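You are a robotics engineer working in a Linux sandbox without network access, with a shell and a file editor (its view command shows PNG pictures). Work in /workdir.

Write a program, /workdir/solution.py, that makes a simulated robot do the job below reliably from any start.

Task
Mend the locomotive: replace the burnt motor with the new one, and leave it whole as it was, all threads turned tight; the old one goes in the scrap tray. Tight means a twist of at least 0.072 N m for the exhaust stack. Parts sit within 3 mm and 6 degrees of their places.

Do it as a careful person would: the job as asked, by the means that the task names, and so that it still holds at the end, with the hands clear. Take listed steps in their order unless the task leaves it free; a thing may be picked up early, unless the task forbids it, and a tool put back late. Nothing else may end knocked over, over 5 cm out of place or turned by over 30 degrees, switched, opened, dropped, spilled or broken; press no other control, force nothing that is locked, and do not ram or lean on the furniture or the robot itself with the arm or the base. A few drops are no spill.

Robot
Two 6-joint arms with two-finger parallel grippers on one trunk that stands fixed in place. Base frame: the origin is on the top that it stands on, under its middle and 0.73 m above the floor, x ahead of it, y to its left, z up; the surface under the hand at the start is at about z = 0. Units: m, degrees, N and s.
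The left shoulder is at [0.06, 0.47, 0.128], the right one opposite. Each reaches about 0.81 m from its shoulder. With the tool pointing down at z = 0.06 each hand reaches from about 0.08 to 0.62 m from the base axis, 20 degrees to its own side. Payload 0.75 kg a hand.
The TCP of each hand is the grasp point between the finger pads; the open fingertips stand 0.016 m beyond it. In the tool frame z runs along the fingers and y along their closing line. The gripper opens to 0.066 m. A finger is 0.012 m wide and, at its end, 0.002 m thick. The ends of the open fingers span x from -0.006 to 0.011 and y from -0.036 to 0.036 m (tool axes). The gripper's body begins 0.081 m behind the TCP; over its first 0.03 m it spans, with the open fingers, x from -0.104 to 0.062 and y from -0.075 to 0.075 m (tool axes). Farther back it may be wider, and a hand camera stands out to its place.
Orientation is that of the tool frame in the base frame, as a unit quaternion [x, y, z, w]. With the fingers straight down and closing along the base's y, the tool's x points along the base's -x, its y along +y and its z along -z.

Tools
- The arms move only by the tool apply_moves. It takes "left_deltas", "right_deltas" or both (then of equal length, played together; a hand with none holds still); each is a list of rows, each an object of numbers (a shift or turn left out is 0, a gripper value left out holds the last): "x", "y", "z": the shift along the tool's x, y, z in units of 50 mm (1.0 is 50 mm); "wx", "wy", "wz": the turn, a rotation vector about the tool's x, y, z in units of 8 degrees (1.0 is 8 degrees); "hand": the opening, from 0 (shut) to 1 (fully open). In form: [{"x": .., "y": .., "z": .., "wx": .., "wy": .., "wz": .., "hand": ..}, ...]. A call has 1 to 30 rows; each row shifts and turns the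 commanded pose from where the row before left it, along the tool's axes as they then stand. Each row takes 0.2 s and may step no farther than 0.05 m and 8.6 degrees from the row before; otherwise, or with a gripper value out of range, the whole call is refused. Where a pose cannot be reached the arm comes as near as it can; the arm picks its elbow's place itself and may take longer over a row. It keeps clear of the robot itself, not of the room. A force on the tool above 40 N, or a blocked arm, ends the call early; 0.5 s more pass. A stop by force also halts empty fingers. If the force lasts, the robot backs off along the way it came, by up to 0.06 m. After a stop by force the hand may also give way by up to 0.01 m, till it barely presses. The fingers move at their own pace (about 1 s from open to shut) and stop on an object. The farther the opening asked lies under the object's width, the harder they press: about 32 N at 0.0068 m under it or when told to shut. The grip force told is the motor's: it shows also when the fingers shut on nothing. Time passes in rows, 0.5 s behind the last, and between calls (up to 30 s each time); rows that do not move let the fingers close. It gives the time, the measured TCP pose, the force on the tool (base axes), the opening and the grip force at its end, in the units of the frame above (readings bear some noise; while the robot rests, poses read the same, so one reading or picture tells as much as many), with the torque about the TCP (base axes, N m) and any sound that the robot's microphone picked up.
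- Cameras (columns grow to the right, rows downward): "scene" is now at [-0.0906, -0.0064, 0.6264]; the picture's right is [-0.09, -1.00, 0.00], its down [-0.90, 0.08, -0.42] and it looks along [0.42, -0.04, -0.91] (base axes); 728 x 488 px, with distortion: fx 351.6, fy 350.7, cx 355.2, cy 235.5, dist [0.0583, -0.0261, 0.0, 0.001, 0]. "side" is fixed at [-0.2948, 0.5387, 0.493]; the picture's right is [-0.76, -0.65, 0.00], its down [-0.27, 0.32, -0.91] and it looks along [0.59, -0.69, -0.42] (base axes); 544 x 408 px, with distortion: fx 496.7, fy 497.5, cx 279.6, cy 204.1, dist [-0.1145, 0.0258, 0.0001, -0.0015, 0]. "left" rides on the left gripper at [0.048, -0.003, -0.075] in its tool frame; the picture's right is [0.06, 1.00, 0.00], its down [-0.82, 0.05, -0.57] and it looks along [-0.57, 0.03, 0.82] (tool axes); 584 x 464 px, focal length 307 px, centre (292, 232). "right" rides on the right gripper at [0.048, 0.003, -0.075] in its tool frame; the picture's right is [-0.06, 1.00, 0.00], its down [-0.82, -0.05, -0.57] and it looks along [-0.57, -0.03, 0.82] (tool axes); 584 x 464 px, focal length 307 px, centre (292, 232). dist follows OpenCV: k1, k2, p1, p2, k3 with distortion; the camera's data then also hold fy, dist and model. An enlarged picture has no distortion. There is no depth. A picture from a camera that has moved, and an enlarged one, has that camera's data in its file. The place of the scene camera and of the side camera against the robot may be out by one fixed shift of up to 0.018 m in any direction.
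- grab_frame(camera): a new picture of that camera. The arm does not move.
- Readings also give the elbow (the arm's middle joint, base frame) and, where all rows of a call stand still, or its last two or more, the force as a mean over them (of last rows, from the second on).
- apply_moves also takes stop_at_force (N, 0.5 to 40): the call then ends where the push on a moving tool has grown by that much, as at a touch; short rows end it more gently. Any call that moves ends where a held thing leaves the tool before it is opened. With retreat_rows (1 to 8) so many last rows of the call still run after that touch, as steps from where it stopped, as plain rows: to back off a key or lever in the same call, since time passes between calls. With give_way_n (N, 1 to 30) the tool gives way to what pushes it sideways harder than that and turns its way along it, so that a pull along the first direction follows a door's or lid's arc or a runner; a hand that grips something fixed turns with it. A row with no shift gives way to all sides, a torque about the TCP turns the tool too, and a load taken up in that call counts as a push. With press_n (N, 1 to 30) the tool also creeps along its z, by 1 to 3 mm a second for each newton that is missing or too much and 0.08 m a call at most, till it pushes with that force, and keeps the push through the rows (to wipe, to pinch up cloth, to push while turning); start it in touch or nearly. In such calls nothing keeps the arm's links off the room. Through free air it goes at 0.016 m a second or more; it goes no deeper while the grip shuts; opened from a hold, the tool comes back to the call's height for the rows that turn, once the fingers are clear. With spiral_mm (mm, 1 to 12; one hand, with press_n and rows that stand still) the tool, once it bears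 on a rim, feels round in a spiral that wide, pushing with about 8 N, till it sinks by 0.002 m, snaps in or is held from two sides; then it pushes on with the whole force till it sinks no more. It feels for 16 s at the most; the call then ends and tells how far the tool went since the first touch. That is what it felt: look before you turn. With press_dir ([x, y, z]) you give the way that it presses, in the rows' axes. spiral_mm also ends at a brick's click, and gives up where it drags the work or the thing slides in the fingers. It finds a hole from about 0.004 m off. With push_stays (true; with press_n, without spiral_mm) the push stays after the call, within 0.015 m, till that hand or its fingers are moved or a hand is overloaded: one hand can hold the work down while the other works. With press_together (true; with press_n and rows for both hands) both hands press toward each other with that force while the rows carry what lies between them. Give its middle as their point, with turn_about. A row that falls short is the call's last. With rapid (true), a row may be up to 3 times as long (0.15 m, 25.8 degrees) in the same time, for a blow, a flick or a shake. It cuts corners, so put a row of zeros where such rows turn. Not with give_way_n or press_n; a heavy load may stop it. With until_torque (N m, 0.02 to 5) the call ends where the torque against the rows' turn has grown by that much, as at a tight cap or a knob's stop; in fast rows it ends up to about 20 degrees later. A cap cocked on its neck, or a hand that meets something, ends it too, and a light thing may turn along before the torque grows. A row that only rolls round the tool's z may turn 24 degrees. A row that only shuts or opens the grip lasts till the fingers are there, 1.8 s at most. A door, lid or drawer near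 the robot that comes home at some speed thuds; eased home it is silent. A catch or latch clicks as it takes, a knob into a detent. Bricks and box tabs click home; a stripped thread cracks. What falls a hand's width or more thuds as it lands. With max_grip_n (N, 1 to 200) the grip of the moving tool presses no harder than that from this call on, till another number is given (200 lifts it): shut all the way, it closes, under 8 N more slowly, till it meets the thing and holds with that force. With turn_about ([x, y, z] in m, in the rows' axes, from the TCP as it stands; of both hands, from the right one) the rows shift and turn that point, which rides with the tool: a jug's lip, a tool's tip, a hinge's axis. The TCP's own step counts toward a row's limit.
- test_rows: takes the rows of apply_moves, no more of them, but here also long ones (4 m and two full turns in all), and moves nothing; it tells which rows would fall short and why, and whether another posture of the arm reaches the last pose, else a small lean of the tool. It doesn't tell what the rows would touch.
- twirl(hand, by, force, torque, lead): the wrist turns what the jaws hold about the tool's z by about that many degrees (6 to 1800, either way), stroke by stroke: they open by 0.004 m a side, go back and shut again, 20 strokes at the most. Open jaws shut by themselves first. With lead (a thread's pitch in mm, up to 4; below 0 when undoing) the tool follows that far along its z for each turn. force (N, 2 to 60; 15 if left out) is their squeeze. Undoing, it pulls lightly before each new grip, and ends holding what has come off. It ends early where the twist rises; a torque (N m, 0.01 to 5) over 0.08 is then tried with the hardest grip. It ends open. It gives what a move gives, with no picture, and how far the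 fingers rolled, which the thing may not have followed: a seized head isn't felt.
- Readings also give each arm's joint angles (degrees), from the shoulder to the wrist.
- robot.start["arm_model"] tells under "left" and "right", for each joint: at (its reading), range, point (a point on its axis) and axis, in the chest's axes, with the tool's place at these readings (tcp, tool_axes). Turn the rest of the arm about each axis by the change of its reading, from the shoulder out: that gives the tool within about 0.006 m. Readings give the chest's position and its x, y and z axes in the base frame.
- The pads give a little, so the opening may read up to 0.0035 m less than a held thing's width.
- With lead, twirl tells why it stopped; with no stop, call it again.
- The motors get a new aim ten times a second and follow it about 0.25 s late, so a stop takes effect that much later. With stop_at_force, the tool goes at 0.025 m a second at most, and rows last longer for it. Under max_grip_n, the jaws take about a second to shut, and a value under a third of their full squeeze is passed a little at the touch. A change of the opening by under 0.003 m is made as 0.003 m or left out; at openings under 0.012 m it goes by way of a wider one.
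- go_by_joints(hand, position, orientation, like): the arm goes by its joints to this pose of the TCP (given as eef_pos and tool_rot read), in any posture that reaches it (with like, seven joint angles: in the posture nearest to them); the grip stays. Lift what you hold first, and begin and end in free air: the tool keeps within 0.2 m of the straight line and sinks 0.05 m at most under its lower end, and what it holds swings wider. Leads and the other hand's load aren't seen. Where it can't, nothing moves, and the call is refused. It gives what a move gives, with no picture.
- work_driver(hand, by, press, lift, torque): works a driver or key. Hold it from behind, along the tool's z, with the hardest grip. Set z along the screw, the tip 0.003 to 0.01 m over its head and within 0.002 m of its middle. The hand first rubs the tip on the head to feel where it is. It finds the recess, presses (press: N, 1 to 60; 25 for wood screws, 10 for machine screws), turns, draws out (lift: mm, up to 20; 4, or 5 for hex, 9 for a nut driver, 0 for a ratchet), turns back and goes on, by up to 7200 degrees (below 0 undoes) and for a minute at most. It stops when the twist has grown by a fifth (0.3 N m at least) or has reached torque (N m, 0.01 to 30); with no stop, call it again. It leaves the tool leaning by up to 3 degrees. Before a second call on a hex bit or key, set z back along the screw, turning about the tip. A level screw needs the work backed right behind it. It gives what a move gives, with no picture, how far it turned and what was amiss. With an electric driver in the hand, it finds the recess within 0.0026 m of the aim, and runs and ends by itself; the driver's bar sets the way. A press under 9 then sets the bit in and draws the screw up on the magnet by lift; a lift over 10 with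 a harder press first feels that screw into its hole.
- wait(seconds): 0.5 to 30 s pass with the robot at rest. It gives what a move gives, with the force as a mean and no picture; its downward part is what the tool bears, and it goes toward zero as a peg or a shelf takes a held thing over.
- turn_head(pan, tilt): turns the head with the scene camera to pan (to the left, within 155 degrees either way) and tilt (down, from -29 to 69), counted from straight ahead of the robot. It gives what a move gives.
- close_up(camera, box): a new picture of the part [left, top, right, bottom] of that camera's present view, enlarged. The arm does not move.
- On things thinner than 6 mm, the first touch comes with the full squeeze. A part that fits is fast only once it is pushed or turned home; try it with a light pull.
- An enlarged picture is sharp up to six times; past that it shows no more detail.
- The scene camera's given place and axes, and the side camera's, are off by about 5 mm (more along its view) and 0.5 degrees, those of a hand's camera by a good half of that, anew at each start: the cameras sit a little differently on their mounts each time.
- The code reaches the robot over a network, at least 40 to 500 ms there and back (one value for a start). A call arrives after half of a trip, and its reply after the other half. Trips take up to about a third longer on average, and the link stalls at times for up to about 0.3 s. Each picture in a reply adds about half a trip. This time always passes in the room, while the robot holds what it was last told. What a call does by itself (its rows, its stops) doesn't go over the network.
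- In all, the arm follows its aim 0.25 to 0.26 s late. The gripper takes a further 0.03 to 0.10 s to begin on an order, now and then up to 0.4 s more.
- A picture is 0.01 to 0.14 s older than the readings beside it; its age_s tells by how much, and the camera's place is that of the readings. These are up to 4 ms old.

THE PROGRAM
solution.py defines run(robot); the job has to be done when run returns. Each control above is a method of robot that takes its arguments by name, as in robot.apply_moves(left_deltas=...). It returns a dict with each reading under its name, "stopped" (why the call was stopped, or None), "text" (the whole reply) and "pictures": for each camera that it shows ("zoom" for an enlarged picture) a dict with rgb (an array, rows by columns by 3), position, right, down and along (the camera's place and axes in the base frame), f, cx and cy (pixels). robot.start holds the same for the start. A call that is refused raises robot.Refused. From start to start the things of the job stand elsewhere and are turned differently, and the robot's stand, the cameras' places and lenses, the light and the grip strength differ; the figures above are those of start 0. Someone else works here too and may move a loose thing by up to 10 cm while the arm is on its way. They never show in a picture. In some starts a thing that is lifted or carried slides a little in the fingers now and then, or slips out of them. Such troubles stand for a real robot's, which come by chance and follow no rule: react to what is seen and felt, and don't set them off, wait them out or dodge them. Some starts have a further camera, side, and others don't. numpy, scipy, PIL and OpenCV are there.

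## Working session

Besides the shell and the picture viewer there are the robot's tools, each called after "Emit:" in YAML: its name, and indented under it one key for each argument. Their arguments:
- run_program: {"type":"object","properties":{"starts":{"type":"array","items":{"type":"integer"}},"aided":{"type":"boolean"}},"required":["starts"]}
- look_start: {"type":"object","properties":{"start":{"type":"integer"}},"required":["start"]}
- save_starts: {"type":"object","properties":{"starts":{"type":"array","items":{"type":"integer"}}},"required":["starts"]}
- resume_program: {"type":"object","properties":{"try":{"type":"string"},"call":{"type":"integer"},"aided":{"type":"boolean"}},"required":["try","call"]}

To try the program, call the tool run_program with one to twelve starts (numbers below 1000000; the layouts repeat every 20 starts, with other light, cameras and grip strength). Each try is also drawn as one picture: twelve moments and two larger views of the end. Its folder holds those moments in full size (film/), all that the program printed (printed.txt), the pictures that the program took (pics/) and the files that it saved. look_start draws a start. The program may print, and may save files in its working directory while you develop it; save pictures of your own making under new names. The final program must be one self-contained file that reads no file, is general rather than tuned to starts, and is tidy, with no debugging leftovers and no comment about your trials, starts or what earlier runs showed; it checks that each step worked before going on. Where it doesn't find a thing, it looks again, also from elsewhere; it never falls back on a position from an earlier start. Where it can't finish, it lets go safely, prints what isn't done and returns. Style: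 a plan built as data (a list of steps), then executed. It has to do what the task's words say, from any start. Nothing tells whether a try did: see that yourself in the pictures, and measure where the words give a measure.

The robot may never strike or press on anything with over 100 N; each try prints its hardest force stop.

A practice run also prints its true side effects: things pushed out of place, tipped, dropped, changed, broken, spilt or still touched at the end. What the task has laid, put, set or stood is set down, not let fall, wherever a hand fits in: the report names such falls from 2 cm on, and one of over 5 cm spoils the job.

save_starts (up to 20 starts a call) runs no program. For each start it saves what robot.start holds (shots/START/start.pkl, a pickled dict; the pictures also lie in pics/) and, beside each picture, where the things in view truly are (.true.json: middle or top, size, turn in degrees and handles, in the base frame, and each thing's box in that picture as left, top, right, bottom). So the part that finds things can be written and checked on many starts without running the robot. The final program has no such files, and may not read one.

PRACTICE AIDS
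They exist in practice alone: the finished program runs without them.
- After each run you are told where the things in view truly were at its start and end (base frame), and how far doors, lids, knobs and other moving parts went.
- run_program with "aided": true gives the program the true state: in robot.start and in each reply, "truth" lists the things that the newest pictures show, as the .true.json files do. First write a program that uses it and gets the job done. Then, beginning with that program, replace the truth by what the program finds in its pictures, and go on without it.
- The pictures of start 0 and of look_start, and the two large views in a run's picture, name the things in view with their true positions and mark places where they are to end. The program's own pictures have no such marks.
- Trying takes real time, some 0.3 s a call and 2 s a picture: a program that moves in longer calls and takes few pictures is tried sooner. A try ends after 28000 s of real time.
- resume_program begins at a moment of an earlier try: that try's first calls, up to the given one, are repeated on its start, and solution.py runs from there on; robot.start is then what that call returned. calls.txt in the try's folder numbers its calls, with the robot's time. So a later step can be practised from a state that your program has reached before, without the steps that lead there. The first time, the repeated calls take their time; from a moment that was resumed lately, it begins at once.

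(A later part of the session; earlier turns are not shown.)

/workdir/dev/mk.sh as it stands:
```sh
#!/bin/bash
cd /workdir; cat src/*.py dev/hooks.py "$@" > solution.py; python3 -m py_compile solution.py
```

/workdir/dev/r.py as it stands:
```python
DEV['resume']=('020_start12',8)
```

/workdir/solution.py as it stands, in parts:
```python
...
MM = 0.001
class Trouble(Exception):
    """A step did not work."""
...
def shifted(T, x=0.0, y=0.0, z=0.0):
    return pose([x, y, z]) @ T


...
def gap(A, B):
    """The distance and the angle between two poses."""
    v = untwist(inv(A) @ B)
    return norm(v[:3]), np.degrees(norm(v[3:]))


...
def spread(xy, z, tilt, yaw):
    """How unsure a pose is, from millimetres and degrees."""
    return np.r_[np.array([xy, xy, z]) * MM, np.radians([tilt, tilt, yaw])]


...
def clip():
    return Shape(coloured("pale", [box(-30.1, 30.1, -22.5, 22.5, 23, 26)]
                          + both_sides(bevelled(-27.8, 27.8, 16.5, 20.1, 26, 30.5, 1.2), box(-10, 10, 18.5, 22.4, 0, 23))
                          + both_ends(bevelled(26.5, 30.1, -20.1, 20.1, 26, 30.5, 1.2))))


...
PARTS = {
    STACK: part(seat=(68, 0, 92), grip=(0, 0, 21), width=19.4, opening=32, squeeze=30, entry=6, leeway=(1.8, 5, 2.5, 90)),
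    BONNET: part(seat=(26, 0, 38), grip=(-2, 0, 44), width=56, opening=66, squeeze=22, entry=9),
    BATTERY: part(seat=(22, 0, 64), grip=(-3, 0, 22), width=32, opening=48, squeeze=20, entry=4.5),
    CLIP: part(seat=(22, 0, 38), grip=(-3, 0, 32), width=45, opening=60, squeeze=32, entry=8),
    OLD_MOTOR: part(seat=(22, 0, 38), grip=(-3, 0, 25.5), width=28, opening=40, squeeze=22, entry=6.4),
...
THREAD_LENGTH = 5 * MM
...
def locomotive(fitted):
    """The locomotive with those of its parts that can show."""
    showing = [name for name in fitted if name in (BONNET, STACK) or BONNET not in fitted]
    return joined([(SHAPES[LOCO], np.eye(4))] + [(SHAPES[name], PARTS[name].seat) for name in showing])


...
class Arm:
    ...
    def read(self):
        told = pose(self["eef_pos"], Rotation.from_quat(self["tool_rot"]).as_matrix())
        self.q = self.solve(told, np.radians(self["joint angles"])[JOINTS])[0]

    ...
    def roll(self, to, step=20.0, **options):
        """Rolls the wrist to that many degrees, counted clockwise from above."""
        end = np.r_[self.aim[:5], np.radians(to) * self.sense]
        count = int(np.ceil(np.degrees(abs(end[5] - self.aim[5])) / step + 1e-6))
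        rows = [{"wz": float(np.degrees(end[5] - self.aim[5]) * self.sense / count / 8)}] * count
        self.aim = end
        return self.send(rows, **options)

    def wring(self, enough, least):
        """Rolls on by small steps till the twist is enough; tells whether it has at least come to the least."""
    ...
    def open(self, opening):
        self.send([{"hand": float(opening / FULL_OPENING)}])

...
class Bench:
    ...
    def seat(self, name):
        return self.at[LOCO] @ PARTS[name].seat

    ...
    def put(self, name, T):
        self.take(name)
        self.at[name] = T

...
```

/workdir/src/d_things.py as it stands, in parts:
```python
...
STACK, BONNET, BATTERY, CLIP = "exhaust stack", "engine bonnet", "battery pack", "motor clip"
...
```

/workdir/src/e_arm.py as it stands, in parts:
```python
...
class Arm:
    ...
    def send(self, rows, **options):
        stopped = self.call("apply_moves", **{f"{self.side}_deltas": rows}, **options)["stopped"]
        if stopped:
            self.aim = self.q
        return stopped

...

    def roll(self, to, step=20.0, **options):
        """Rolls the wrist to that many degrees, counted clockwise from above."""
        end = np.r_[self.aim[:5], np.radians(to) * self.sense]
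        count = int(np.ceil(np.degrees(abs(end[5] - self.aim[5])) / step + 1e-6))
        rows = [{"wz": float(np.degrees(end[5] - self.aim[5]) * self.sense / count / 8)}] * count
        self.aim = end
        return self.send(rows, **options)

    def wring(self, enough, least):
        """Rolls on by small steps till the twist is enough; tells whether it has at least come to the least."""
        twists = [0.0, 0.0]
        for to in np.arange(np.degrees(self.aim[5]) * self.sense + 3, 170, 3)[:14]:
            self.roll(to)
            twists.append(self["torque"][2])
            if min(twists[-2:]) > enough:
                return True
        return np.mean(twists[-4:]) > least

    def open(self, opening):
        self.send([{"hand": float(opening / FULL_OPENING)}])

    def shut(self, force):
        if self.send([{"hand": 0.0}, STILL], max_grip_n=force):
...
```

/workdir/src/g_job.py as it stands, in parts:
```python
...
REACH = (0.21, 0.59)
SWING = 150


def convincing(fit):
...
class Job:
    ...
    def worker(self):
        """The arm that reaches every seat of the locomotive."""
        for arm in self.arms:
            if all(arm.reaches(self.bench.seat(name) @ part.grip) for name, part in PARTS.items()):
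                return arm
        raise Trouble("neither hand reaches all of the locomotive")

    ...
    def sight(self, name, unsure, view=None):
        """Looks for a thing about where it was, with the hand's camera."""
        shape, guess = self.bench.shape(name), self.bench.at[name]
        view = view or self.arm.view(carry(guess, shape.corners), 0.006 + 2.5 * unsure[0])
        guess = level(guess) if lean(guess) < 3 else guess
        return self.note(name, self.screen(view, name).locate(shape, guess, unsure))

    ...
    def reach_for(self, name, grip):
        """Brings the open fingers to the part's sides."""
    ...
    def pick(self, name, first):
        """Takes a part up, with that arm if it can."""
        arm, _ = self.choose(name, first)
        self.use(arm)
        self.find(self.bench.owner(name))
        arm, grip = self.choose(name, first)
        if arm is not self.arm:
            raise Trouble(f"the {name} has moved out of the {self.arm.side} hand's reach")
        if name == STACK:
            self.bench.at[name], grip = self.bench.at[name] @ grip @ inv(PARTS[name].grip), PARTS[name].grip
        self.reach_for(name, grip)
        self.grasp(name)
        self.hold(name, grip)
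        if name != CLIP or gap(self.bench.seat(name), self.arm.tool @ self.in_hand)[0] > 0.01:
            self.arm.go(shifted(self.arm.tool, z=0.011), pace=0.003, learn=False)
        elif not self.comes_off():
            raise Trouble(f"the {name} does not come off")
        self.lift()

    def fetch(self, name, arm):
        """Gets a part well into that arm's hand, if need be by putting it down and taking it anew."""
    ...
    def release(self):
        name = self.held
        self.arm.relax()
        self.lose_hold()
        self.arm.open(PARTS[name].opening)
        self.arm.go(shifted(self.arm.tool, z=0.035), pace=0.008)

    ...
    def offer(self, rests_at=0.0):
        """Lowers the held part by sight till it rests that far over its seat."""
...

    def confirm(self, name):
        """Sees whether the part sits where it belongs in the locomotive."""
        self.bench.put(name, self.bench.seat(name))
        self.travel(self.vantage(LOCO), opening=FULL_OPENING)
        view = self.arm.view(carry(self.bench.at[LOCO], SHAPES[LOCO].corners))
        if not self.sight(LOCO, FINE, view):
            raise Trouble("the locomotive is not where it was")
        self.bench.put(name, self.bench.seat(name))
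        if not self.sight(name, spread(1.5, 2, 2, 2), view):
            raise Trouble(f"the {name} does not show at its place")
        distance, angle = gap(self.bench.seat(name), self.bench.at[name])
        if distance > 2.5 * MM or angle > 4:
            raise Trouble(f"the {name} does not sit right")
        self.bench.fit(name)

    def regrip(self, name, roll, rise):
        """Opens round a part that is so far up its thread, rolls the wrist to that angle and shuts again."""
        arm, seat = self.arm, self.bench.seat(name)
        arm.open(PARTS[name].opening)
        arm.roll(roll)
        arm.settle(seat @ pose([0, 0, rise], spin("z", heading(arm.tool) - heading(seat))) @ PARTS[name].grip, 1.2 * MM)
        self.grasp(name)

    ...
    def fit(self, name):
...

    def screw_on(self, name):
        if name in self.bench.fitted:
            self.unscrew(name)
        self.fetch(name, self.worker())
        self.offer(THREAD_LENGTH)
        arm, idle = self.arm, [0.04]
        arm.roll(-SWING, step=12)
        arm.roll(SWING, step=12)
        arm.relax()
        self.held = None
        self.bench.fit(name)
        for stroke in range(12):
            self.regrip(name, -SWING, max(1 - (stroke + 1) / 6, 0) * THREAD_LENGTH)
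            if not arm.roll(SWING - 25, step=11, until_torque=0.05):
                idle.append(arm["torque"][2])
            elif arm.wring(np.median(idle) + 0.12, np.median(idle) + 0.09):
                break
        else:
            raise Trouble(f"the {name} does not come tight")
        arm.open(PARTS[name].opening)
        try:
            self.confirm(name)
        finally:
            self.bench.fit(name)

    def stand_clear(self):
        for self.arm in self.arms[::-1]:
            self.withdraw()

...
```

View /workdir/runs/027_start12/film.png

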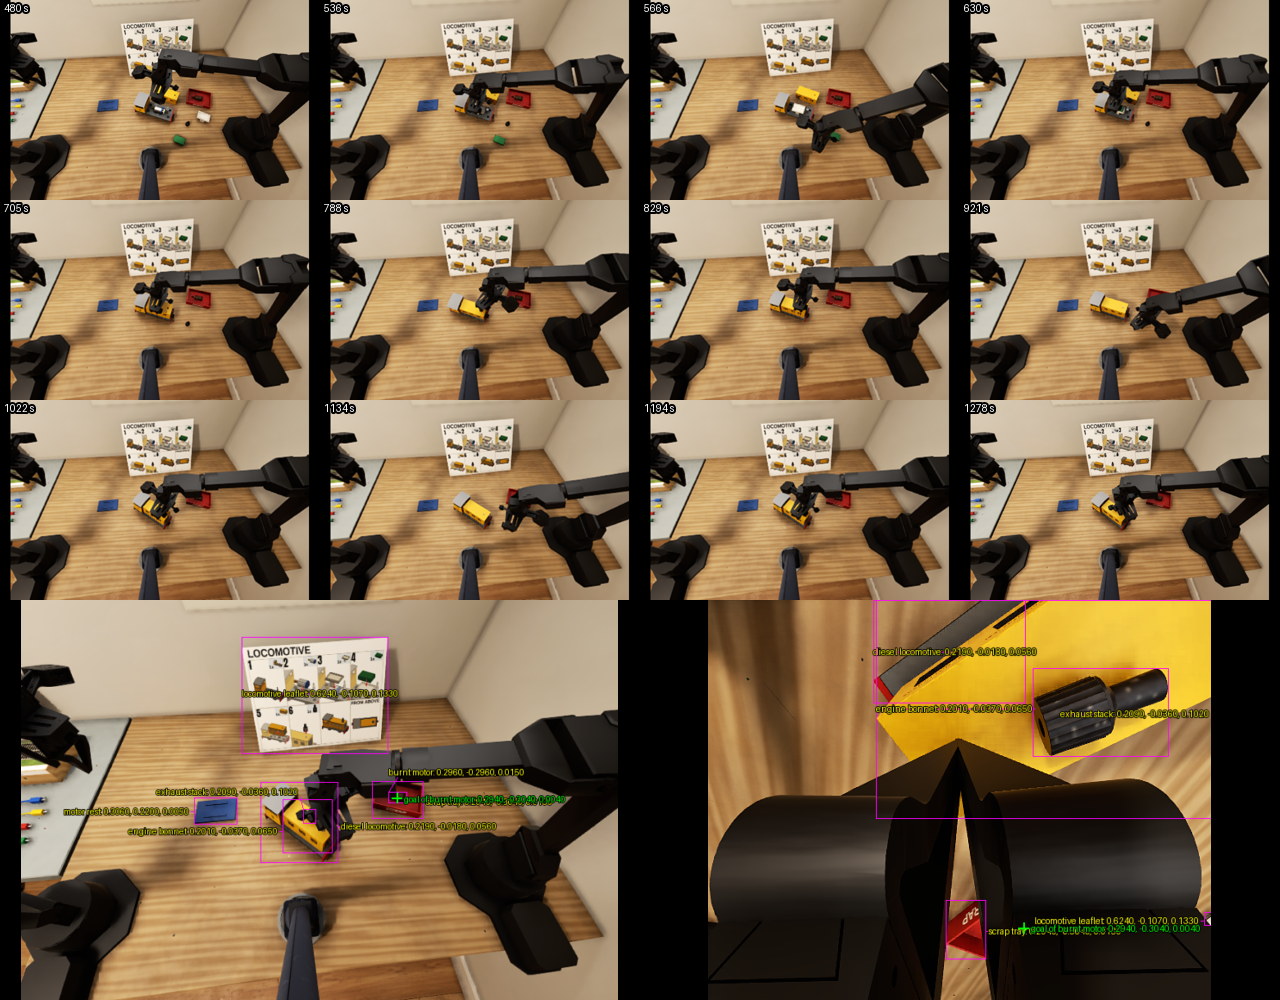

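View /workdir/runs/027_start12/pics/480_right.png

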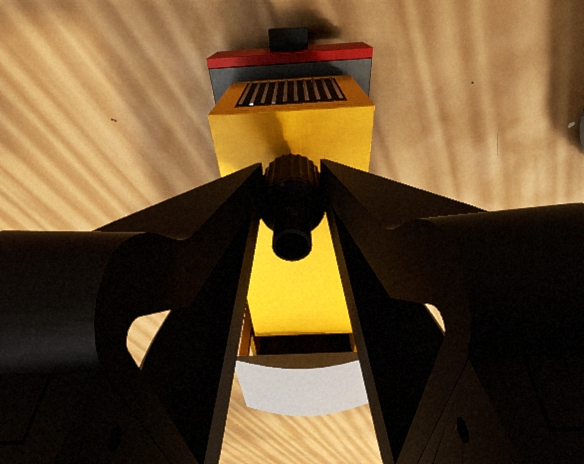

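```bash
cd /workdir; sed -n 395,450p runs/027_start12/calls.txt | cut -c1-200; sed -n 465,500p runs/027_start12/calls.txt | cut -c1-200
```

```text
395 692.9 s apply_moves
396 694.4 s apply_moves
397 695.8 s apply_moves
398 697.3 s apply_moves
399 698.7 s apply_moves
400 700.2 s apply_moves
401 701.7 s apply_moves
402 703.1 s apply_moves
403 704.6 s apply_moves
404 706.0 s apply_moves
405 706.9 s apply_moves
406 707.9 s apply_moves
407 710.4 s apply_moves
408 712.5 s apply_moves
409 712.6 s close_up
410 721.1 s apply_moves
411 721.2 s close_up
412 723.9 s apply_moves
413 724.1 s close_up
414 728.1 s apply_moves
415 728.9 s apply_moves
416 729.8 s apply_moves
417 730.6 s apply_moves
418 731.5 s apply_moves
419 732.4 s apply_moves
420 733.8 s apply_moves
421 736.1 s apply_moves
422 738.3 s apply_moves
423 738.5 s grab_frame
424 746.1 s apply_moves
425 746.3 s close_up
426 749.6 s apply_moves
427 749.8 s grab_frame
428 754.0 s apply_moves
429 754.1 s grab_frame
430 757.1 s apply_moves
431 758.0 s apply_moves
432 758.8 s apply_moves
433 759.7 s apply_moves
434 760.5 s apply_moves
435 761.4 s apply_moves
436 762.9 s apply_moves
437 764.3 s apply_moves
438 765.8 s apply_moves
439 767.2 s apply_moves
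440 768.7 s apply_moves
441 770.1 s apply_moves
442 771.6 s apply_moves
443 773.0 s apply_moves
444 774.5 s apply_moves
445 777.0 s apply_moves
446 781.5 s apply_moves
447 782.3 s apply_moves
448 784.0 s apply_moves
449 787.6 s apply_moves
450 789.5 s apply_moves
465 816.0 s close_up
466 820.1 s apply_moves
467 821.0 s apply_moves
468 821.8 s apply_moves
469 822.7 s apply_moves
470 823.5 s apply_moves
471 824.4 s apply_moves
472 825.2 s apply_moves
473 826.1 s apply_moves
474 826.9 s apply_moves
475 827.8 s apply_moves
476 828.6 s apply_moves
477 829.5 s apply_moves
478 830.3 s apply_moves
479 831.2 s apply_moves
480 832.0 s apply_moves
481 832.9 s apply_moves
482 835.1 s apply_moves
483 836.4 s apply_moves
484 840.3 s apply_moves
485 841.3 s apply_moves
486 845.2 s apply_moves
487 846.4 s apply_moves
488 850.3 s apply_moves
489 851.3 s apply_moves
490 855.2 s apply_moves
491 856.4 s apply_moves
492 860.4 s apply_moves
493 861.4 s apply_moves
494 865.3 s apply_moves
495 866.1 s apply_moves
496 867.0 s apply_moves
497 867.9 s apply_moves
498 869.1 s apply_moves
499 873.0 s apply_moves
500 874.0 s apply_moves
```

```bash
cd /workdir; awk '/STEP 11/{f=1} f' runs/027_start12/log.txt | cut -c1-200 | grep -E 'roll|MOVED|lower|over_seat|PRINT|shut|stack' | sed -n 38,140p
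```

```text
[501]    roll 150 None q6 149.2 Tq -0.04 Fz -0.7 [207.2 -79.5 115. ] T[213 -77 114]y74t0
[502]    shut 0.0189 33.0
[503]    roll -150 None q6 -150.2 Tq -0.03 Fz -0.7 [208.1 -79.2 116.1] T[213 -77 115]y11t0
[505]    roll 150 None q6 149.1 Tq 0.01 Fz -2.0 [208.1 -79.1 116.3] T[213 -77 114]y12t0
[506]    shut 0.0189 32.9
[507]    roll -150 None q6 -149.6 Tq 0.0 Fz 0.3 [208.  -78.9 116.7] T[213 -77 114]y-49t0
[509]    roll 150 None q6 149.0 Tq -0.02 Fz 0.4 [207.8 -78.9 117.2] T[213 -77 114]y-49t0
[510]    shut 0.0189 33.5
[511]    roll -150 None q6 -149.9 Tq 0.02 Fz -0.4 [208.2 -79.2 117.5] T[213 -78 114]y-108t0
[511]    over_seat 4.5 [  0.    0.3   4.5   0.3  -0.4 158. ]
[513]    over_seat 15.0 [ -0.3  -1.1  15.    0.3  -0.8 157.6]
[515]    L059 l stack s=0.79 c=0.94 v=0.81 d=[ 0.   0.1 -0.8  0.   0.3 -0. ] T[213 -76 144]y-108t1
[515]    L060 l stack s=0.79 c=0.94 v=0.80 d=[-0.   0.1 -0.9  0.   0.3 -0. ] T[213 -76 144]y-108t1
[524]    lower None 28.5/1 26.7/1 25.2/2 22.4/2 21.2/2 21.1/7 21.1/11
[527]   find right exhaust stack
[529]    L061 l stack s=0.89 c=0.91 v=0.86 d=[-0.4  0.3  0.4  0.  -0.1  0.1] T[ 143 -170   18]y-120t0
[529]   reach_for right exhaust stack
[531]    L062 l stack s=0.84 c=0.97 v=0.86 d=[ 0.5 -0.1  0.4 -0.  -0.1  0. ] T[ 143 -170   18]y-120t0
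[533]    shut 0.0189 33.1
[536]    L063 l stack s=0.76 c=0.94 v=0.81 d=[-0.6  0.1 -0.4  0.1 -0.  -0. ] T[ 142 -167   50]y-120t0
[536]    L064 l stack s=0.77 c=0.94 v=0.81 d=[-0.7  0.1 -0.5  0.1 -0.1 -0. ] T[ 142 -167   50]y-120t0
[540]    L066 l stack s=0.75 c=0.93 v=0.80 d=[-0.   0.  -0.4 -0.  -0.3 -0. ] T[212 -78 129]y94t1
[540]    L067 l stack s=0.74 c=0.93 v=0.80 d=[-0.   0.  -0.4 -0.  -0.3 -0. ] T[212 -78 129]y94t1
[542]    L069 l stack s=0.70 c=0.94 v=0.81 d=[-0.1  0.  -0.1  0.  -0.1 -0. ] T[214 -78 120]y94t1
[542]    L070 l stack s=0.71 c=0.94 v=0.81 d=[-0.1  0.  -0.1  0.  -0.1 -0. ] T[214 -78 120]y94t1
[555]    lower None 123.7/0 123.6/-1 123.3/3 119.4/0 118.6/1 116.9/-0 116.9/5 116.9/6 116.8/11
[555]    over_seat 3.0 [ 0.3 -0.5  3.   0.3 -0.4  0.4]
[556] MOVED diesel locomotive [0.242, -0.016, 0.056] -116.0 -> [0.236, -0.01, 0.057] -119.0 5
[556]    roll -150 stopped in row 9 (right hand): the held thing left the tool; the commanded pose is now the measured one q6 -87.0 Tq 0.02 Fz -0.7 [209.5 -80.3 112.6] T[199 -67 115]y84t5
[557] MOVED diesel locomotive [0.236, -0.01, 0.057] -119.0 -> [0.238, -0.004, 0.056] -128.0 0
[557]    roll 150 None q6 149.3 Tq 0.01 Fz 1.0 [208.1 -79.8 112.5] T[196 -58 114]y82t0
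[560] MOVED diesel locomotive [0.238, -0.004, 0.056] -128.0 -> [0.221, -0.027, 0.056] -132.0 0
[560]    roll -150 None q6 -149.7 Tq 0.01 Fz 1.6 [209.4 -79.8 114.4] T[176 -77 114]y20t0
[564]    shut 0.0 25.5
[564] PRINT Trying to screw the exhaust stack on tight: the fingers did not close on the exhaust stack.
[571]   reach_for right exhaust stack
[590]    roll 150 None q6 149.2 Tq 0.02 Fz 0.9 [169.3 -79.  112. ] T[176 -77 114]y20t0
[593]    shut 0.0189 33.0
[594]    roll -150 None q6 -149.7 Tq -0.06 Fz 2.3 [169.5 -79.6 112.4] T[175 -77 114]y-42t0
[596]    roll 150 None q6 148.9 Tq -0.03 Fz 0.3 [170.1 -79.6 112. ] T[175 -77 114]y-42t0
[597]    shut 0.0189 32.9
[598]    roll -150 None q6 -149.8 Tq -0.03 Fz 1.6 [169.5 -79.4 112.1] T[175 -77 114]y-102t0
[600]    roll 150 None q6 149.0 Tq 0.01 Fz -0.6 [170.6 -79.8 112. ] T[175 -77 114]y-102t0
[608]    shut 0.0189 33.0
[609]    roll -150 None q6 -149.6 Tq 0.02 Fz -0.9 [169.6 -79.4 113.4] T[175 -78 115]y-163t0
[611]    roll 150 None q6 148.9 Tq -0.01 Fz -2.2 [169.5 -79.6 114.2] T[175 -78 114]y-162t0
[612]    shut 0.0189 33.6
[613]    roll -150 None q6 -149.7 Tq -0.02 Fz -0.1 [170.3 -79.5 115.1] T[175 -78 115]y138t0
[615]    roll 150 None q6 149.0 Tq 0.01 Fz -0.8 [169.8 -79.5 115.7] T[175 -78 114]y138t0
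[616]    shut 0.0189 33.2
[617]    roll -150 None q6 -150.0 Tq 0.0 Fz 0.7 [170.2 -79.7 116.1] T[175 -78 114]y77t1
[619]    roll 150 None q6 149.0 Tq 0.01 Fz 0.2 [170.  -79.9 116.3] T[175 -78 114]y78t0
[620]    shut 0.0189 33.3
[621]    roll -150 None q6 -149.6 Tq -0.02 Fz 0.2 [170.2 -79.9 117.2] T[175 -78 115]y17t1
[623]    roll 150 None q6 149.2 Tq 0.04 Fz 0.5 [170.3 -79.9 117.8] T[175 -78 114]y18t0
[624]    shut 0.0189 32.9
[625]    roll -150 None q6 -149.5 Tq 0.0 Fz -0.7 [170.2 -79.8 118.5] T[175 -78 115]y-43t1
[625]    over_seat 5.9 [  0.1  -0.1   5.9   0.3  -0.6 178.8]
[627]    over_seat 16.9 [ -0.5   0.2  16.9   0.2  -1.  178.2]
[629]    L076 l stack s=0.82 c=0.91 v=0.81 d=[ 0.6  0.1 -1.3  0.4  0.4  0. ] T[177 -77 145]y-43t1
[629]    L077 l stack s=0.77 c=0.91 v=0.81 d=[ 0.6  0.1 -1.4  0.4  0.4  0. ] T[177 -77 145]y-43t1
[637]    lower None 27.8/1 25.3/1 24.3/1 22.3/2 21.9/7 21.9/10
[640]   find right exhaust stack
[642]    L078 l stack s=0.88 c=0.95 v=0.87 d=[-0.4  0.2  0.7 -0.1 -0.   0.1] T[ 129 -186   18]y-30t0
[642]   reach_for right exhaust stack
[644]    L079 l stack s=0.82 c=0.97 v=0.86 d=[ 0.6  0.2  0.1  0.  -0.2  0. ] T[ 129 -186   18]y-30t0
[649]    shut 0.0189 33.4
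[652]    L080 l stack s=0.65 c=0.97 v=0.80 d=[-0.4  0.1 -0.7 -0.   0.2 -0. ] T[ 130 -184   50]y-30t0
[652]    L081 l stack s=0.67 c=0.96 v=0.81 d=[-0.4  0.1 -0.8 -0.   0.   0. ] T[ 130 -184   50]y-30t0
[657]    L083 l stack s=0.66 c=0.94 v=0.81 d=[-0.1  0.  -0.6 -0.  -0.5  0. ] T[174 -79 129]y138t1
[657]    L084 l stack s=0.70 c=0.94 v=0.81 d=[-0.2  0.  -0.7 -0.  -0.6 -0. ] T[174 -79 129]y138t1
[659]    L086 l stack s=0.78 c=0.93 v=0.81 d=[-0.   0.  -0.1  0.  -0.  -0. ] T[176 -78 121]y139t1
[659]    L087 l stack s=0.78 c=0.93 v=0.81 d=[-0.   0.  -0.1  0.  -0.  -0. ] T[176 -78 121]y139t1
[681]    lower None 124.3/-1 124.4/-2 124.5/1 123.1/-1 122.7/2 119.1/-0 118.6/1 116.3/1 116.3/6 116.3/5 116.3/11
[681]    over_seat 2.9 [-0.9 -0.5  2.9  0.2 -0.4  0.4]
[682] MOVED diesel locomotive [0.22, -0.027, 0.056] -132.0 -> [0.216, -0.017, 0.057] -131.0 6
[682]    roll -150 stopped in row 9 (right hand): the held thing left the tool; the commanded pose is now the measured one q6 -56.9 Tq 0.03 Fz -1.9 [173.  -80.5 112.4] T[166 -64 115]y113t6
[683] MOVED diesel locomotive [0.216, -0.017, 0.057] -131.0 -> [0.219, -0.018, 0.056] -134.0 0
[683]    roll 150 None q6 149.9 Tq 0.04 Fz 0.4 [173.1 -79.2 113.5] T[189 -44 102]y-49t90
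[686]    roll -150 None q6 -149.3 Tq 0.0 Fz -3.3 [173.5 -79.  114.2] T[180 -40 102]y-60t90
[694]    shut 0.0 26.1
[694] PRINT Trying to screw the exhaust stack on tight: the fingers did not close on the exhaust stack.
[700]   reach_for right exhaust stack
[711]    roll 150 None q6 149.5 Tq 0.1 Fz 4.1 [163.7 -67.2 111.8] T[205 -40 102]y-60t90
[719]    shut 0.0053 33.0
[719] PRINT Trying to screw the exhaust stack on tight: the fingers did not close on the exhaust stack.
[724]   reach_for right exhaust stack
[735]    roll 150 None q6 150.1 Tq 0.01 Fz 3.7 [166.6 -68.5 113.7] T[209 -36 102]y-54t90
[736]    shut 0.0 25.9
[736] PRINT Trying to screw the exhaust stack on tight: the fingers did not close on the exhaust stack.
[736] PRINT GAVE UP at screw the exhaust stack on tight
```

```bash
cd /workdir; python3 - <<'E'
import re
s=open('src/g_job.py').read()
old=s[s.index("    def screw_on(self, name):"):s.index("    def stand_clear(self):")]
new='''    def screw_on(self, name):
        if name not in self.bench.fitted:
            self.fetch(name, self.worker())
            self.offer(THREAD_LENGTH)
            self.release()
        arm, idle = self.arm, [0.04]
        rise = self.confirm(name, THREAD_LENGTH)
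        self.reach_for(name, shifted(PARTS[name].grip, z=rise))
        for stroke in range(12):
            self.regrip(name, -SWING, max(rise - stroke * STROKE_LEAD, 0))
            if not arm.roll(SWING - 25, step=11, until_torque=0.05):
                idle.append(arm["torque"][2])
            elif arm.wring(np.median(idle) + 0.12, np.median(idle) + 0.09):
                break
        else:
            raise Trouble(f"the {name} does not come tight")
        arm.open(PARTS[name].opening)
        self.confirm(name)

'''
s=s.replace(old,new)
s=s.replace('''    def confirm(self, name):
        """Sees whether the part sits where it belongs in the locomotive."""''','''    def confirm(self, name, slack=0.0):
        """Sees whether the part sits where it belongs in the locomotive, or at most that much higher; tells how high."""''')
s=s.replace('''        self.bench.put(name, self.bench.seat(name))
        if not self.sight(name, spread(1.5, 2, 2, 2), view):
            raise Trouble(f"the {name} does not show at its place")
        distance, angle = gap(self.bench.seat(name), self.bench.at[name])
        if distance > 2.5 * MM or angle > 4:
            raise Trouble(f"the {name} does not sit right")
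        self.bench.fit(name)
''','''        self.bench.put(name, shifted(self.bench.seat(name), z=slack / 2))
        if not self.sight(name, spread(1.5, 2, 2, 2), view):
            raise Trouble(f"the {name} does not show at its place")
        rise = np.clip(self.bench.at[name][2, 3] - self.bench.seat(name)[2, 3], 0, slack)
        distance, angle = gap(shifted(self.bench.seat(name), z=rise), self.bench.at[name])
        if distance > 2.5 * MM or angle > 4:
            raise Trouble(f"the {name} does not sit right")
        self.bench.fit(name)
        return rise
''')
s=s.replace("SWING = 150\n","SWING = 150\nSTROKE_LEAD = 0.8 * MM\n")
open('src/g_job.py','w').write(s)
E
echo "DEV['resume']=('027_start12',11)" > dev/r.py; dev/mk.sh dev/r.py; tail -3 solution.py
```

```text
        log(traceback.format_exc()); print(traceback.format_exc()[-200:])
    log('END sim',job.link.reading['time_s'],'real',round(time.time()-DEV['t0']),'pics',DEV['pics'])
DEV['resume']=('027_start12',11)
```

Emit:
resume_program:
  try: "027_start12"
  call: 409
  aided: true

```text
start 12: the program ran to its end; ended at 888 s after 84 calls; force stops 0; side effects: none; picture: runs/028_start12/film.png
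truly, at the start (base frame, m): diesel locomotive middle [0.234, -0.039, 0.056], turned -114.0 degrees; new motor middle [0.306, 0.227, 0.017], turned -90.0 degrees; engine bonnet middle [0.223, -0.063, 0.065], turned -114.0 degrees; exhaust stack middle [0.206, -0.101, 0.11], turned -114.0 degrees; scrap tray top [0.294, -0.304, 0.004], turned -112.0 degrees; scrap tray middle [0.294, -0.304, 0.013], turned -112.0 degrees; motor rest middle [0.306, 0.22, 0.005], turned -90.0 degrees; locomotive leaflet middle [0.624, -0.107, 0.133], turned -88.0 degrees
truly, at the end (base frame, m): diesel locomotive middle [0.233, -0.04, 0.056], turned -115.0 degrees; new motor middle [0.227, -0.054, 0.049], turned -115.0 degrees; engine bonnet middle [0.222, -0.064, 0.065], turned -115.0 degrees; motor clip middle [0.224, -0.06, 0.053], turned -115.0 degrees; exhaust stack middle [0.204, -0.102, 0.11], turned -21.0 degrees; burnt motor middle [0.296, -0.296, 0.015], turned -112.0 degrees; scrap tray top [0.294, -0.304, 0.004], turned -112.0 degrees; scrap tray middle [0.294, -0.304, 0.013], turned -112.0 degrees; motor rest middle [0.306, 0.22, 0.005], turned -90.0 degrees
DONE
```

```bash
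cd /workdir; cut -c1-200 runs/028_start12/log.txt
```

```text
[410] === STEP 11 screw the exhaust stack on tight sim 713.9 real 250 pics 0
[410]   find right exhaust stack
[412]    L001 l stack s=0.90 c=0.93 v=0.87 d=[ 0.1  0.1 -0.1  0.1 -0.1 -0.1] T[ 147 -201   18]y163t0
[412]   reach_for right exhaust stack
[414]    L002 l stack s=0.81 c=0.98 v=0.86 d=[ 0.3  0.1  0.3 -0.1 -0.2 -0. ] T[ 147 -201   18]y163t0
[420]    settle 5 [ 0.5 -0.1  0.3  0.2  0.1  0.1]
[421]    shut 0.0184 33.5
[422]   lift right
[424]    L003 l stack s=0.81 c=0.94 v=0.78 d=[-0.5  0.1 -0.8  0.1 -0.  -0. ] T[ 149 -197   52]y164t1
[424]    L004 l stack s=0.81 c=0.95 v=0.79 d=[-0.6  0.1 -1.   0.1 -0.1  0. ] T[ 149 -197   52]y164t1
[424]   offer right
[424]   find right locomotive
[426]    L005 l locomot s=0.95 c=0.96 v=0.10 d=[-0.1  0.1  0.4  0.   0.1 -0. ] T[233 -39  56]y-115t0
[428]    L006 l stack s=0.68 c=0.93 v=0.80 d=[-0.1  0.  -0.6 -0.  -0.4 -0. ] T[ 204 -102  133]y19t1
[428]    L007 l stack s=0.70 c=0.93 v=0.80 d=[-0.2  0.  -0.7 -0.  -0.5 -0. ] T[ 204 -102  133]y19t1
[428]    L008 l locomot s=0.96 c=0.69 v=0.24 d=[ 0.7  0.9 -0.6  0.2 -0.1 -0.1] T[233 -39  56]y-115t0
[430]    L009 l stack s=0.67 c=0.94 v=0.80 d=[ 0. -0.  0.  0. -0. -0.] T[ 205 -102  123]y19t2
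[430]    L010 l stack s=0.69 c=0.94 v=0.79 d=[ 0. -0.  0.  0. -0. -0.] T[ 205 -102  123]y19t2
[430]    L011 l locomot s=0.94 c=0.69 v=0.25 d=[-0.4 -0.7  0.4  0.1  0.1 -0. ] T[233 -39  56]y-115t0
[435]    settle 5 [-0.4 -0.  -0.7 -0.1  0.   0. ]
[444]    lower None 123.2/0 123.1/0 122.3/3 119.1/1 118.2/2 116.2/3 116.2/8 116.2/11
[444]    over_seat 3.0 [-0.3  0.4  3.   0.2 -0.4  0.1]
[444]   release right
[447]   confirm right exhaust stack
[449]    L012 l locomot s=0.96 c=0.89 v=0.26 d=[ 0.3  0.2 -0.   0.2  0.1 -0. ] T[233 -39  56]y-115t0
[449]    L013 l stack s=0.94 c=0.89 v=0.87 d=[-0.2  0.1  0.6 -0.   0.   0. ] T[ 205 -101  114]y20t0
[449]   reach_for right exhaust stack
[451]    L014 l locomot s=0.86 c=0.72 v=0.37 d=[ 0.4  0.1 -1.2 -0.  -0.1 -0.1] T[233 -39  56]y-115t0
[456]    settle 4 [-0.1  0.4 -0.8  0.  -0.3  0. ]
[458]    roll -150 None q6 -149.0 Tq -0.01 Fz -0.3 [ 199.5 -104.   115.6] T[ 205 -101  114]y20t0
[458]    settle 0 [-0.4  0.  -0.6 -0.   0.2  0. ]
[459]    shut 0.0185 32.8
[460]    roll 125 None q6 125.2 Tq -0.02 Fz 3.2 [ 199.5 -105.2  114.8] T[ 204 -102  113]y109t0
[462]    roll -150 None q6 -148.6 Tq -0.03 Fz -0.1 [ 199.5 -104.8  115.1] T[ 203 -102  113]y108t0
[462]    settle 0 [-0.9  0.6 -0.9 -0.1  0.  -0. ]
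[463]    shut 0.0185 32.7
[464]    roll 125 None q6 124.9 Tq 0.02 Fz 1.2 [ 199.3 -104.6  114.4] T[ 204 -103  113]y-162t0
[466]    roll -150 None q6 -148.6 Tq 0.02 Fz -0.7 [ 199.4 -104.5  114.7] T[ 204 -103  113]y-162t0
[466]    settle 0 [-0.8  0.3 -1.3 -0.1 -0.1 -0. ]
[467]    shut 0.0187 32.5
[468]    roll 125 None q6 125.2 Tq 0.01 Fz -0.3 [ 198.7 -104.8  113.9] T[ 204 -104  112]y-75t0
[470]    roll -150 None q6 -148.5 Tq -0.01 Fz -2.0 [ 199.2 -104.3  114.4] T[ 204 -104  112]y-76t0
[470]    settle 0 [-0.8  0.  -1.8 -0.1  0.  -0. ]
[471]    shut 0.0189 33.2
[472]    roll 125 None q6 125.5 Tq 0.02 Fz -0.9 [ 198.6 -104.9  113.7] T[ 204 -104  111]y10t0
[474]    roll -150 None q6 -148.6 Tq 0.04 Fz 0.5 [ 199.  -104.7  114.5] T[ 204 -104  111]y10t0
[477]    settle 3 [-0.1 -0.2 -0.7 -0.2 -0.  -0.5]
[478]    shut 0.0187 33.0
[479]    roll 125 None q6 125.1 Tq 0.03 Fz 0.0 [ 198.9 -101.9  112. ] T[ 206 -103  110]y94t0
[481]    roll -150 None q6 -148.3 Tq -0.07 Fz 1.9 [ 200.5 -102.7  111.7] T[ 206 -103  110]y94t0
[483]    settle 2 [ 1.  -0.3  0.5 -0.3 -0.2 -0.3]
[484]    shut 0.0185 33.0
[485] STOPPED apply_moves stopped in row 11 (right hand): the torque grew by the amount asked; the commanded pose is now the measured one
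[485] TEXT apply_moves ['stopped in row 11 (right hand): the torque grew by the amount asked; the commanded pose is now the measured one']
[485]    roll 125 stopped in row 11 (right hand): the torque grew by the amount asked; the commanded pose is now the measured one q6 -46.4 Tq -0.05 Fz 1.2 [ 200.1 -104.6  110.9] T[ 204 -102  110]y-10t
[486]    roll -43 None q6 -44.6 Tq 0.1 Fz -0.1 [ 200.1 -104.6  110.9] T[ 204 -102  110]y-12t0
[487]    roll -40 None q6 -41.7 Tq 0.13 Fz -0.3 [ 200.  -104.7  110.9] T[ 204 -102  110]y-15t0
[488]    roll -37 None q6 -38.9 Tq 0.18 Fz -0.5 [ 199.9 -104.7  110.9] T[ 204 -102  110]y-18t0
[489]    roll -34 None q6 -36.1 Tq 0.22 Fz -0.5 [ 199.9 -104.7  110.9] T[ 204 -102  110]y-21t0
[490]   confirm right exhaust stack
[492]    L015 l locomot s=0.95 c=0.90 v=0.26 d=[-0.1 -0.7  0.9 -0.1  0.2 -0.1] T[233 -40  56]y-115t0
[492]    L016 l stack s=0.95 c=0.85 v=0.83 d=[ 0.2  0.2  0.2 -0.4 -0.1  0.3] T[ 204 -102  110]y-21t0
[492] === STEP 12 take the hands away sim 882.6 real 486 pics 9
[493] PRINT DONE
[493] END sim 888.3 real 489 pics 9
```

```bash
cd /workdir; python3 - <<'E'
s=open('src/g_job.py').read()
s=s.replace('''        if name != CLIP or gap(self.bench.seat(name), self.arm.tool @ self.in_hand)[0] > 0.01:
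''','''        if name not in (CLIP, STACK) or gap(self.bench.seat(name), self.arm.tool @ self.in_hand)[0] > 0.01:
''')
s=s.replace("elif arm.wring(np.median(idle) + 0.12, np.median(idle) + 0.09):","elif arm.wring(np.median(idle) + 0.1):")
s=s.replace("arm, idle = self.arm, [0.04]","arm, idle = self.arm, [0.03]")
open('src/g_job.py','w').write(s)
s=open('src/e_arm.py').read()
old=s[s.index("    def roll(self, to"):s.index("    def open(self, opening)")]
new='''    def roll(self, to, step=20.0, **options):
        """Rolls the wrist to that many degrees, counted clockwise from above. Tells whether a twist ended it."""
        end = np.r_[self.aim[:5], np.radians(to) * self.sense]
        count = int(np.ceil(np.degrees(abs(end[5] - self.aim[5])) / step + 1e-6))
        rows = [{"wz": float(np.degrees(end[5] - self.aim[5]) * self.sense / count / 8)}] * count
        self.aim = end
        stopped = self.send(rows, **options)
        if stopped and "torque" not in stopped:
            raise Trouble(f"the {self.side} hand was stopped: {stopped}")
        return bool(stopped)

    def wring(self, enough):
        """Rolls on by small steps till the twist is enough; tells whether it has come to that."""
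        twists = [0.0] * 3
        for to in np.arange(np.degrees(self.aim[5]) * self.sense + 3, 170, 2)[:16]:
            self.roll(to)
            twists.append(self["torque"][2])
            if np.mean(twists[-3:]) > enough:
                return True
        return False

'''
s=s.replace(old,new)
open('src/e_arm.py','w').write(s)
E
dev/mk.sh
```

```text
(no output)
```

Emit:
run_program:
  starts: [0,3,4]
  aided: true

```text
start 0: the program ran to its end; ended at 601 s after 290 calls; force stops 0; side effects: none; picture: runs/029_start0/film.png
truly, at the start (base frame, m): diesel locomotive middle [0.217, -0.034, 0.056], turned -66.0 degrees; new motor middle [0.206, 0.227, 0.017], turned -90.0 degrees; engine bonnet middle [0.228, -0.058, 0.065], turned -66.0 degrees; exhaust stack middle [0.245, -0.096, 0.11], turned -66.0 degrees; scrap tray top [0.258, -0.271, 0.004], turned -107.0 degrees; locomotive leaflet middle [0.469, -0.071, 0.133], turned -86.0 degrees; motor rest middle [0.206, 0.22, 0.005], turned -90.0 degrees; scrap tray middle [0.258, -0.271, 0.013], turned -107.0 degrees
truly, at the end (base frame, m): diesel locomotive middle [0.217, -0.034, 0.056], turned -66.0 degrees; new motor middle [0.225, -0.057, 0.058], turned -74.0 degrees; battery pack middle [0.127, -0.236, 0.008], turned -88.0 degrees; engine bonnet middle [0.093, -0.087, 0.027], turned 32.0 degrees; motor clip middle [0.037, -0.221, 0.015], turned -58.0 degrees; exhaust stack middle [0.139, -0.16, 0.018], turned -133.0 degrees; burnt motor middle [0.258, -0.27, 0.015], turned -108.0 degrees; scrap tray top [0.258, -0.27, 0.004], turned -107.0 degrees; locomotive leaflet middle [0.469, -0.071, 0.133], turned -86.0 degrees; scrap tray middle [0.258, -0.27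, 0.013], turned -107.0 degrees; motor rest middle [0.206, 0.22, 0.005], turned -90.0 degrees
Trying to fit the new motor: the new motor has moved out of the right hand's reach.
Trying to fit the new motor: the right hand does not get to its place.
Trying to fit the new motor: the right hand was stopped: stopped in row 8 (right hand): the held thing left the tool; the commanded pose is now the measured one.
Trying to fit the new motor: neither hand can get at the new motor.
Trying to fit the new motor: neither hand can get at the new motor.
GAVE UP at fit the new motor

start 3: the program ran to its end; ended at 977 s after 501 calls; force stops 0; side effects: none; picture: runs/029_start3/film.png
truly, at the start (base frame, m): diesel locomotive middle [0.248, -0.037, 0.056], turned -116.0 degrees; new motor middle [0.306, 0.227, 0.017], turned -90.0 degrees; engine bonnet middle [0.236, -0.06, 0.065], turned -116.0 degrees; exhaust stack middle [0.218, -0.098, 0.11], turned -116.0 degrees; scrap tray top [0.362, -0.283, 0.004], turned -84.0 degrees; motor rest middle [0.306, 0.22, 0.005], turned -90.0 degrees; scrap tray middle [0.362, -0.283, 0.013], turned -84.0 degrees; locomotive leaflet middle [0.611, -0.073, 0.133], turned -93.0 degrees
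truly, at the end (base frame, m): diesel locomotive middle [0.248, -0.039, 0.056], turned -116.0 degrees; new motor middle [0.242, -0.052, 0.049], turned -116.0 degrees; engine bonnet middle [0.236, -0.062, 0.065], turned -116.0 degrees; exhaust stack middle [0.218, -0.099, 0.11], turned -11.0 degrees; burnt motor middle [0.36, -0.28, 0.015], turned -84.0 degrees; scrap tray top [0.363, -0.283, 0.004], turned -84.0 degrees; scrap tray middle [0.363, -0.283, 0.013], turned -84.0 degrees; motor rest middle [0.306, 0.22, 0.005], turned -90.0 degrees
Trying to put the new motor within reach: the left arm could not be set true.
DONE

start 4: the program ran to its end; ended at 869 s after 467 calls; force stops 0; side effects: none; picture: runs/029_start4/film.png
truly, at the start (base frame, m): diesel locomotive middle [0.243, -0.087, 0.056], turned -43.0 degrees; new motor middle [0.306, 0.227, 0.017], turned -90.0 degrees; engine bonnet middle [0.262, -0.105, 0.065], turned -43.0 degrees; exhaust stack middle [0.293, -0.133, 0.11], turned -43.0 degrees; scrap tray top [0.289, -0.313, 0.004], turned -64.0 degrees; motor rest middle [0.306, 0.22, 0.005], turned -90.0 degrees; scrap tray middle [0.289, -0.313, 0.013], turned -64.0 degrees; locomotive leaflet middle [0.573, 0.086, 0.133], turned -84.0 degrees
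truly, at the end (base frame, m): diesel locomotive middle [0.245, -0.088, 0.056], turned -44.0 degrees; new motor middle [0.255, -0.099, 0.049], turned -43.0 degrees; engine bonnet middle [0.264, -0.106, 0.065], turned -44.0 degrees; exhaust stack middle [0.294, -0.135, 0.11], turned 172.0 degrees; burnt motor middle [0.287, -0.313, 0.015], turned -64.0 degrees; scrap tray top [0.289, -0.313, 0.004], turned -64.0 degrees; scrap tray middle [0.289, -0.313, 0.013], turned -64.0 degrees; motor rest middle [0.306, 0.22, 0.005], turned -90.0 degrees
DONE
```

```bash
cd /workdir; for r in runs/029* runs/030* runs/031*; do echo "#### $r"; grep -E 'STEP|PRINT|MOVED|STOPPED|END|BAD|NOT|Error' $r/log.txt | cut -c1-170; done
```

```text
#### runs/029_start0
[0] === STEP 0 find the things sim 0.0 real 0 pics 0
[5] === STEP 1 put the new motor within reach sim 7.1 real 28 pics 3
[47] === STEP 2 unscrew the exhaust stack sim 99.6 real 283 pics 13
[123] === STEP 3 lift off the bonnet sim 267.2 real 462 pics 24
[146] === STEP 4 lift out the battery pack sim 313.2 real 516 pics 27
[167] === STEP 5 pull off the motor clip sim 357.9 real 565 pics 30
[190] === STEP 6 put the burnt motor in the scrap tray sim 404.4 real 632 pics 34
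[214] === STEP 7 fit the new motor sim 451.5 real 698 pics 39
[216]    L047 l motor s=0.00 c=0.48 v=0.88 BAD d=[-0.6  1.   0.1 -0.  -0.   0.1] T[ 88 220  11]y-60t0
[219] PRINT Trying to fit the new motor: the new motor has moved out of the right hand's reach.
[282] PRINT Trying to fit the new motor: the right hand does not get to its place.
[284] STOPPED apply_moves stopped in row 8 (right hand): the held thing left the tool; the commanded pose is now the measured one
[284] PRINT Trying to fit the new motor: the right hand was stopped: stopped in row 8 (right hand): the held thing left the tool; the commanded pose is now the measured o
[287] PRINT Trying to fit the new motor: neither hand can get at the new motor.
[290] PRINT Trying to fit the new motor: neither hand can get at the new motor.
[290] PRINT GAVE UP at fit the new motor
[290] END sim 601.0 real 855 pics 53
#### runs/029_start3
[0] === STEP 0 find the things sim 0.0 real 0 pics 0
[5] === STEP 1 put the new motor within reach sim 8.4 real 29 pics 3
[24] PRINT Trying to put the new motor within reach: the left arm could not be set true.
[63] === STEP 2 unscrew the exhaust stack sim 143.8 real 325 pics 23
[129] === STEP 3 lift off the bonnet sim 296.0 real 494 pics 34
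[151] === STEP 4 lift out the battery pack sim 340.9 real 548 pics 37
[171] === STEP 5 pull off the motor clip sim 381.9 real 596 pics 40
[196] === STEP 6 put the burnt motor in the scrap tray sim 430.2 real 669 pics 44
[227] === STEP 7 fit the new motor sim 483.8 real 735 pics 50
[269] === STEP 8 press the motor clip home sim 557.7 real 821 pics 58
[318] === STEP 9 fit the battery pack sim 641.6 real 931 pics 65
[357] === STEP 10 fit the bonnet sim 709.0 real 1009 pics 72
[401] === STEP 11 screw the exhaust stack on tight sim 785.6 real 1097 pics 79
[481] MOVED diesel locomotive [0.247, -0.043, 0.056] -116.0 -> [0.248, -0.04, 0.056] -115.0 0
[494] STOPPED apply_moves stopped in row 13 (right hand): the torque grew by the amount asked; the commanded pose is now the measured one
[500] === STEP 12 take the hands away sim 971.3 real 1321 pics 88
[501] PRINT DONE
[501] END sim 976.7 real 1325 pics 88
#### runs/029_start4
[0] === STEP 0 find the things sim 0.0 real 0 pics 0
[3]    L001 s locomot s=0.39 c=0.45 v=0.46 BAD d=[236.7 -90.2   2.6   0.1  -0.1 -50.2] T[243 -87  56]y-43t0
[5] === STEP 1 put the new motor within reach sim 5.5 real 29 pics 3
[39] === STEP 2 unscrew the exhaust stack sim 84.4 real 268 pics 13
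[124] === STEP 3 lift off the bonnet sim 246.6 real 441 pics 23
[146] === STEP 4 lift out the battery pack sim 286.4 real 484 pics 26
[172] === STEP 5 pull off the motor clip sim 333.3 real 543 pics 29
[197] === STEP 6 put the burnt motor in the scrap tray sim 380.2 real 606 pics 33
[221] === STEP 7 fit the new motor sim 422.9 real 666 pics 38
[255] === STEP 8 press the motor clip home sim 481.6 real 745 pics 45
[294] === STEP 9 fit the battery pack sim 553.5 real 838 pics 52
[337] === STEP 10 fit the bonnet sim 622.6 real 924 pics 59
[380] === STEP 11 screw the exhaust stack on tight sim 691.0 real 1006 pics 66
[459] STOPPED apply_moves stopped in row 9 (right hand): the torque grew by the amount asked; the commanded pose is now the measured one
[466] === STEP 12 take the hands away sim 862.6 real 1233 pics 75
[467] PRINT DONE
[467] END sim 869.1 real 1236 pics 75
#### runs/030*
#### runs/031*grep: runs/030*/log.txt: No such file or directory
grep: runs/031*/log.txt: No such file or directory
```

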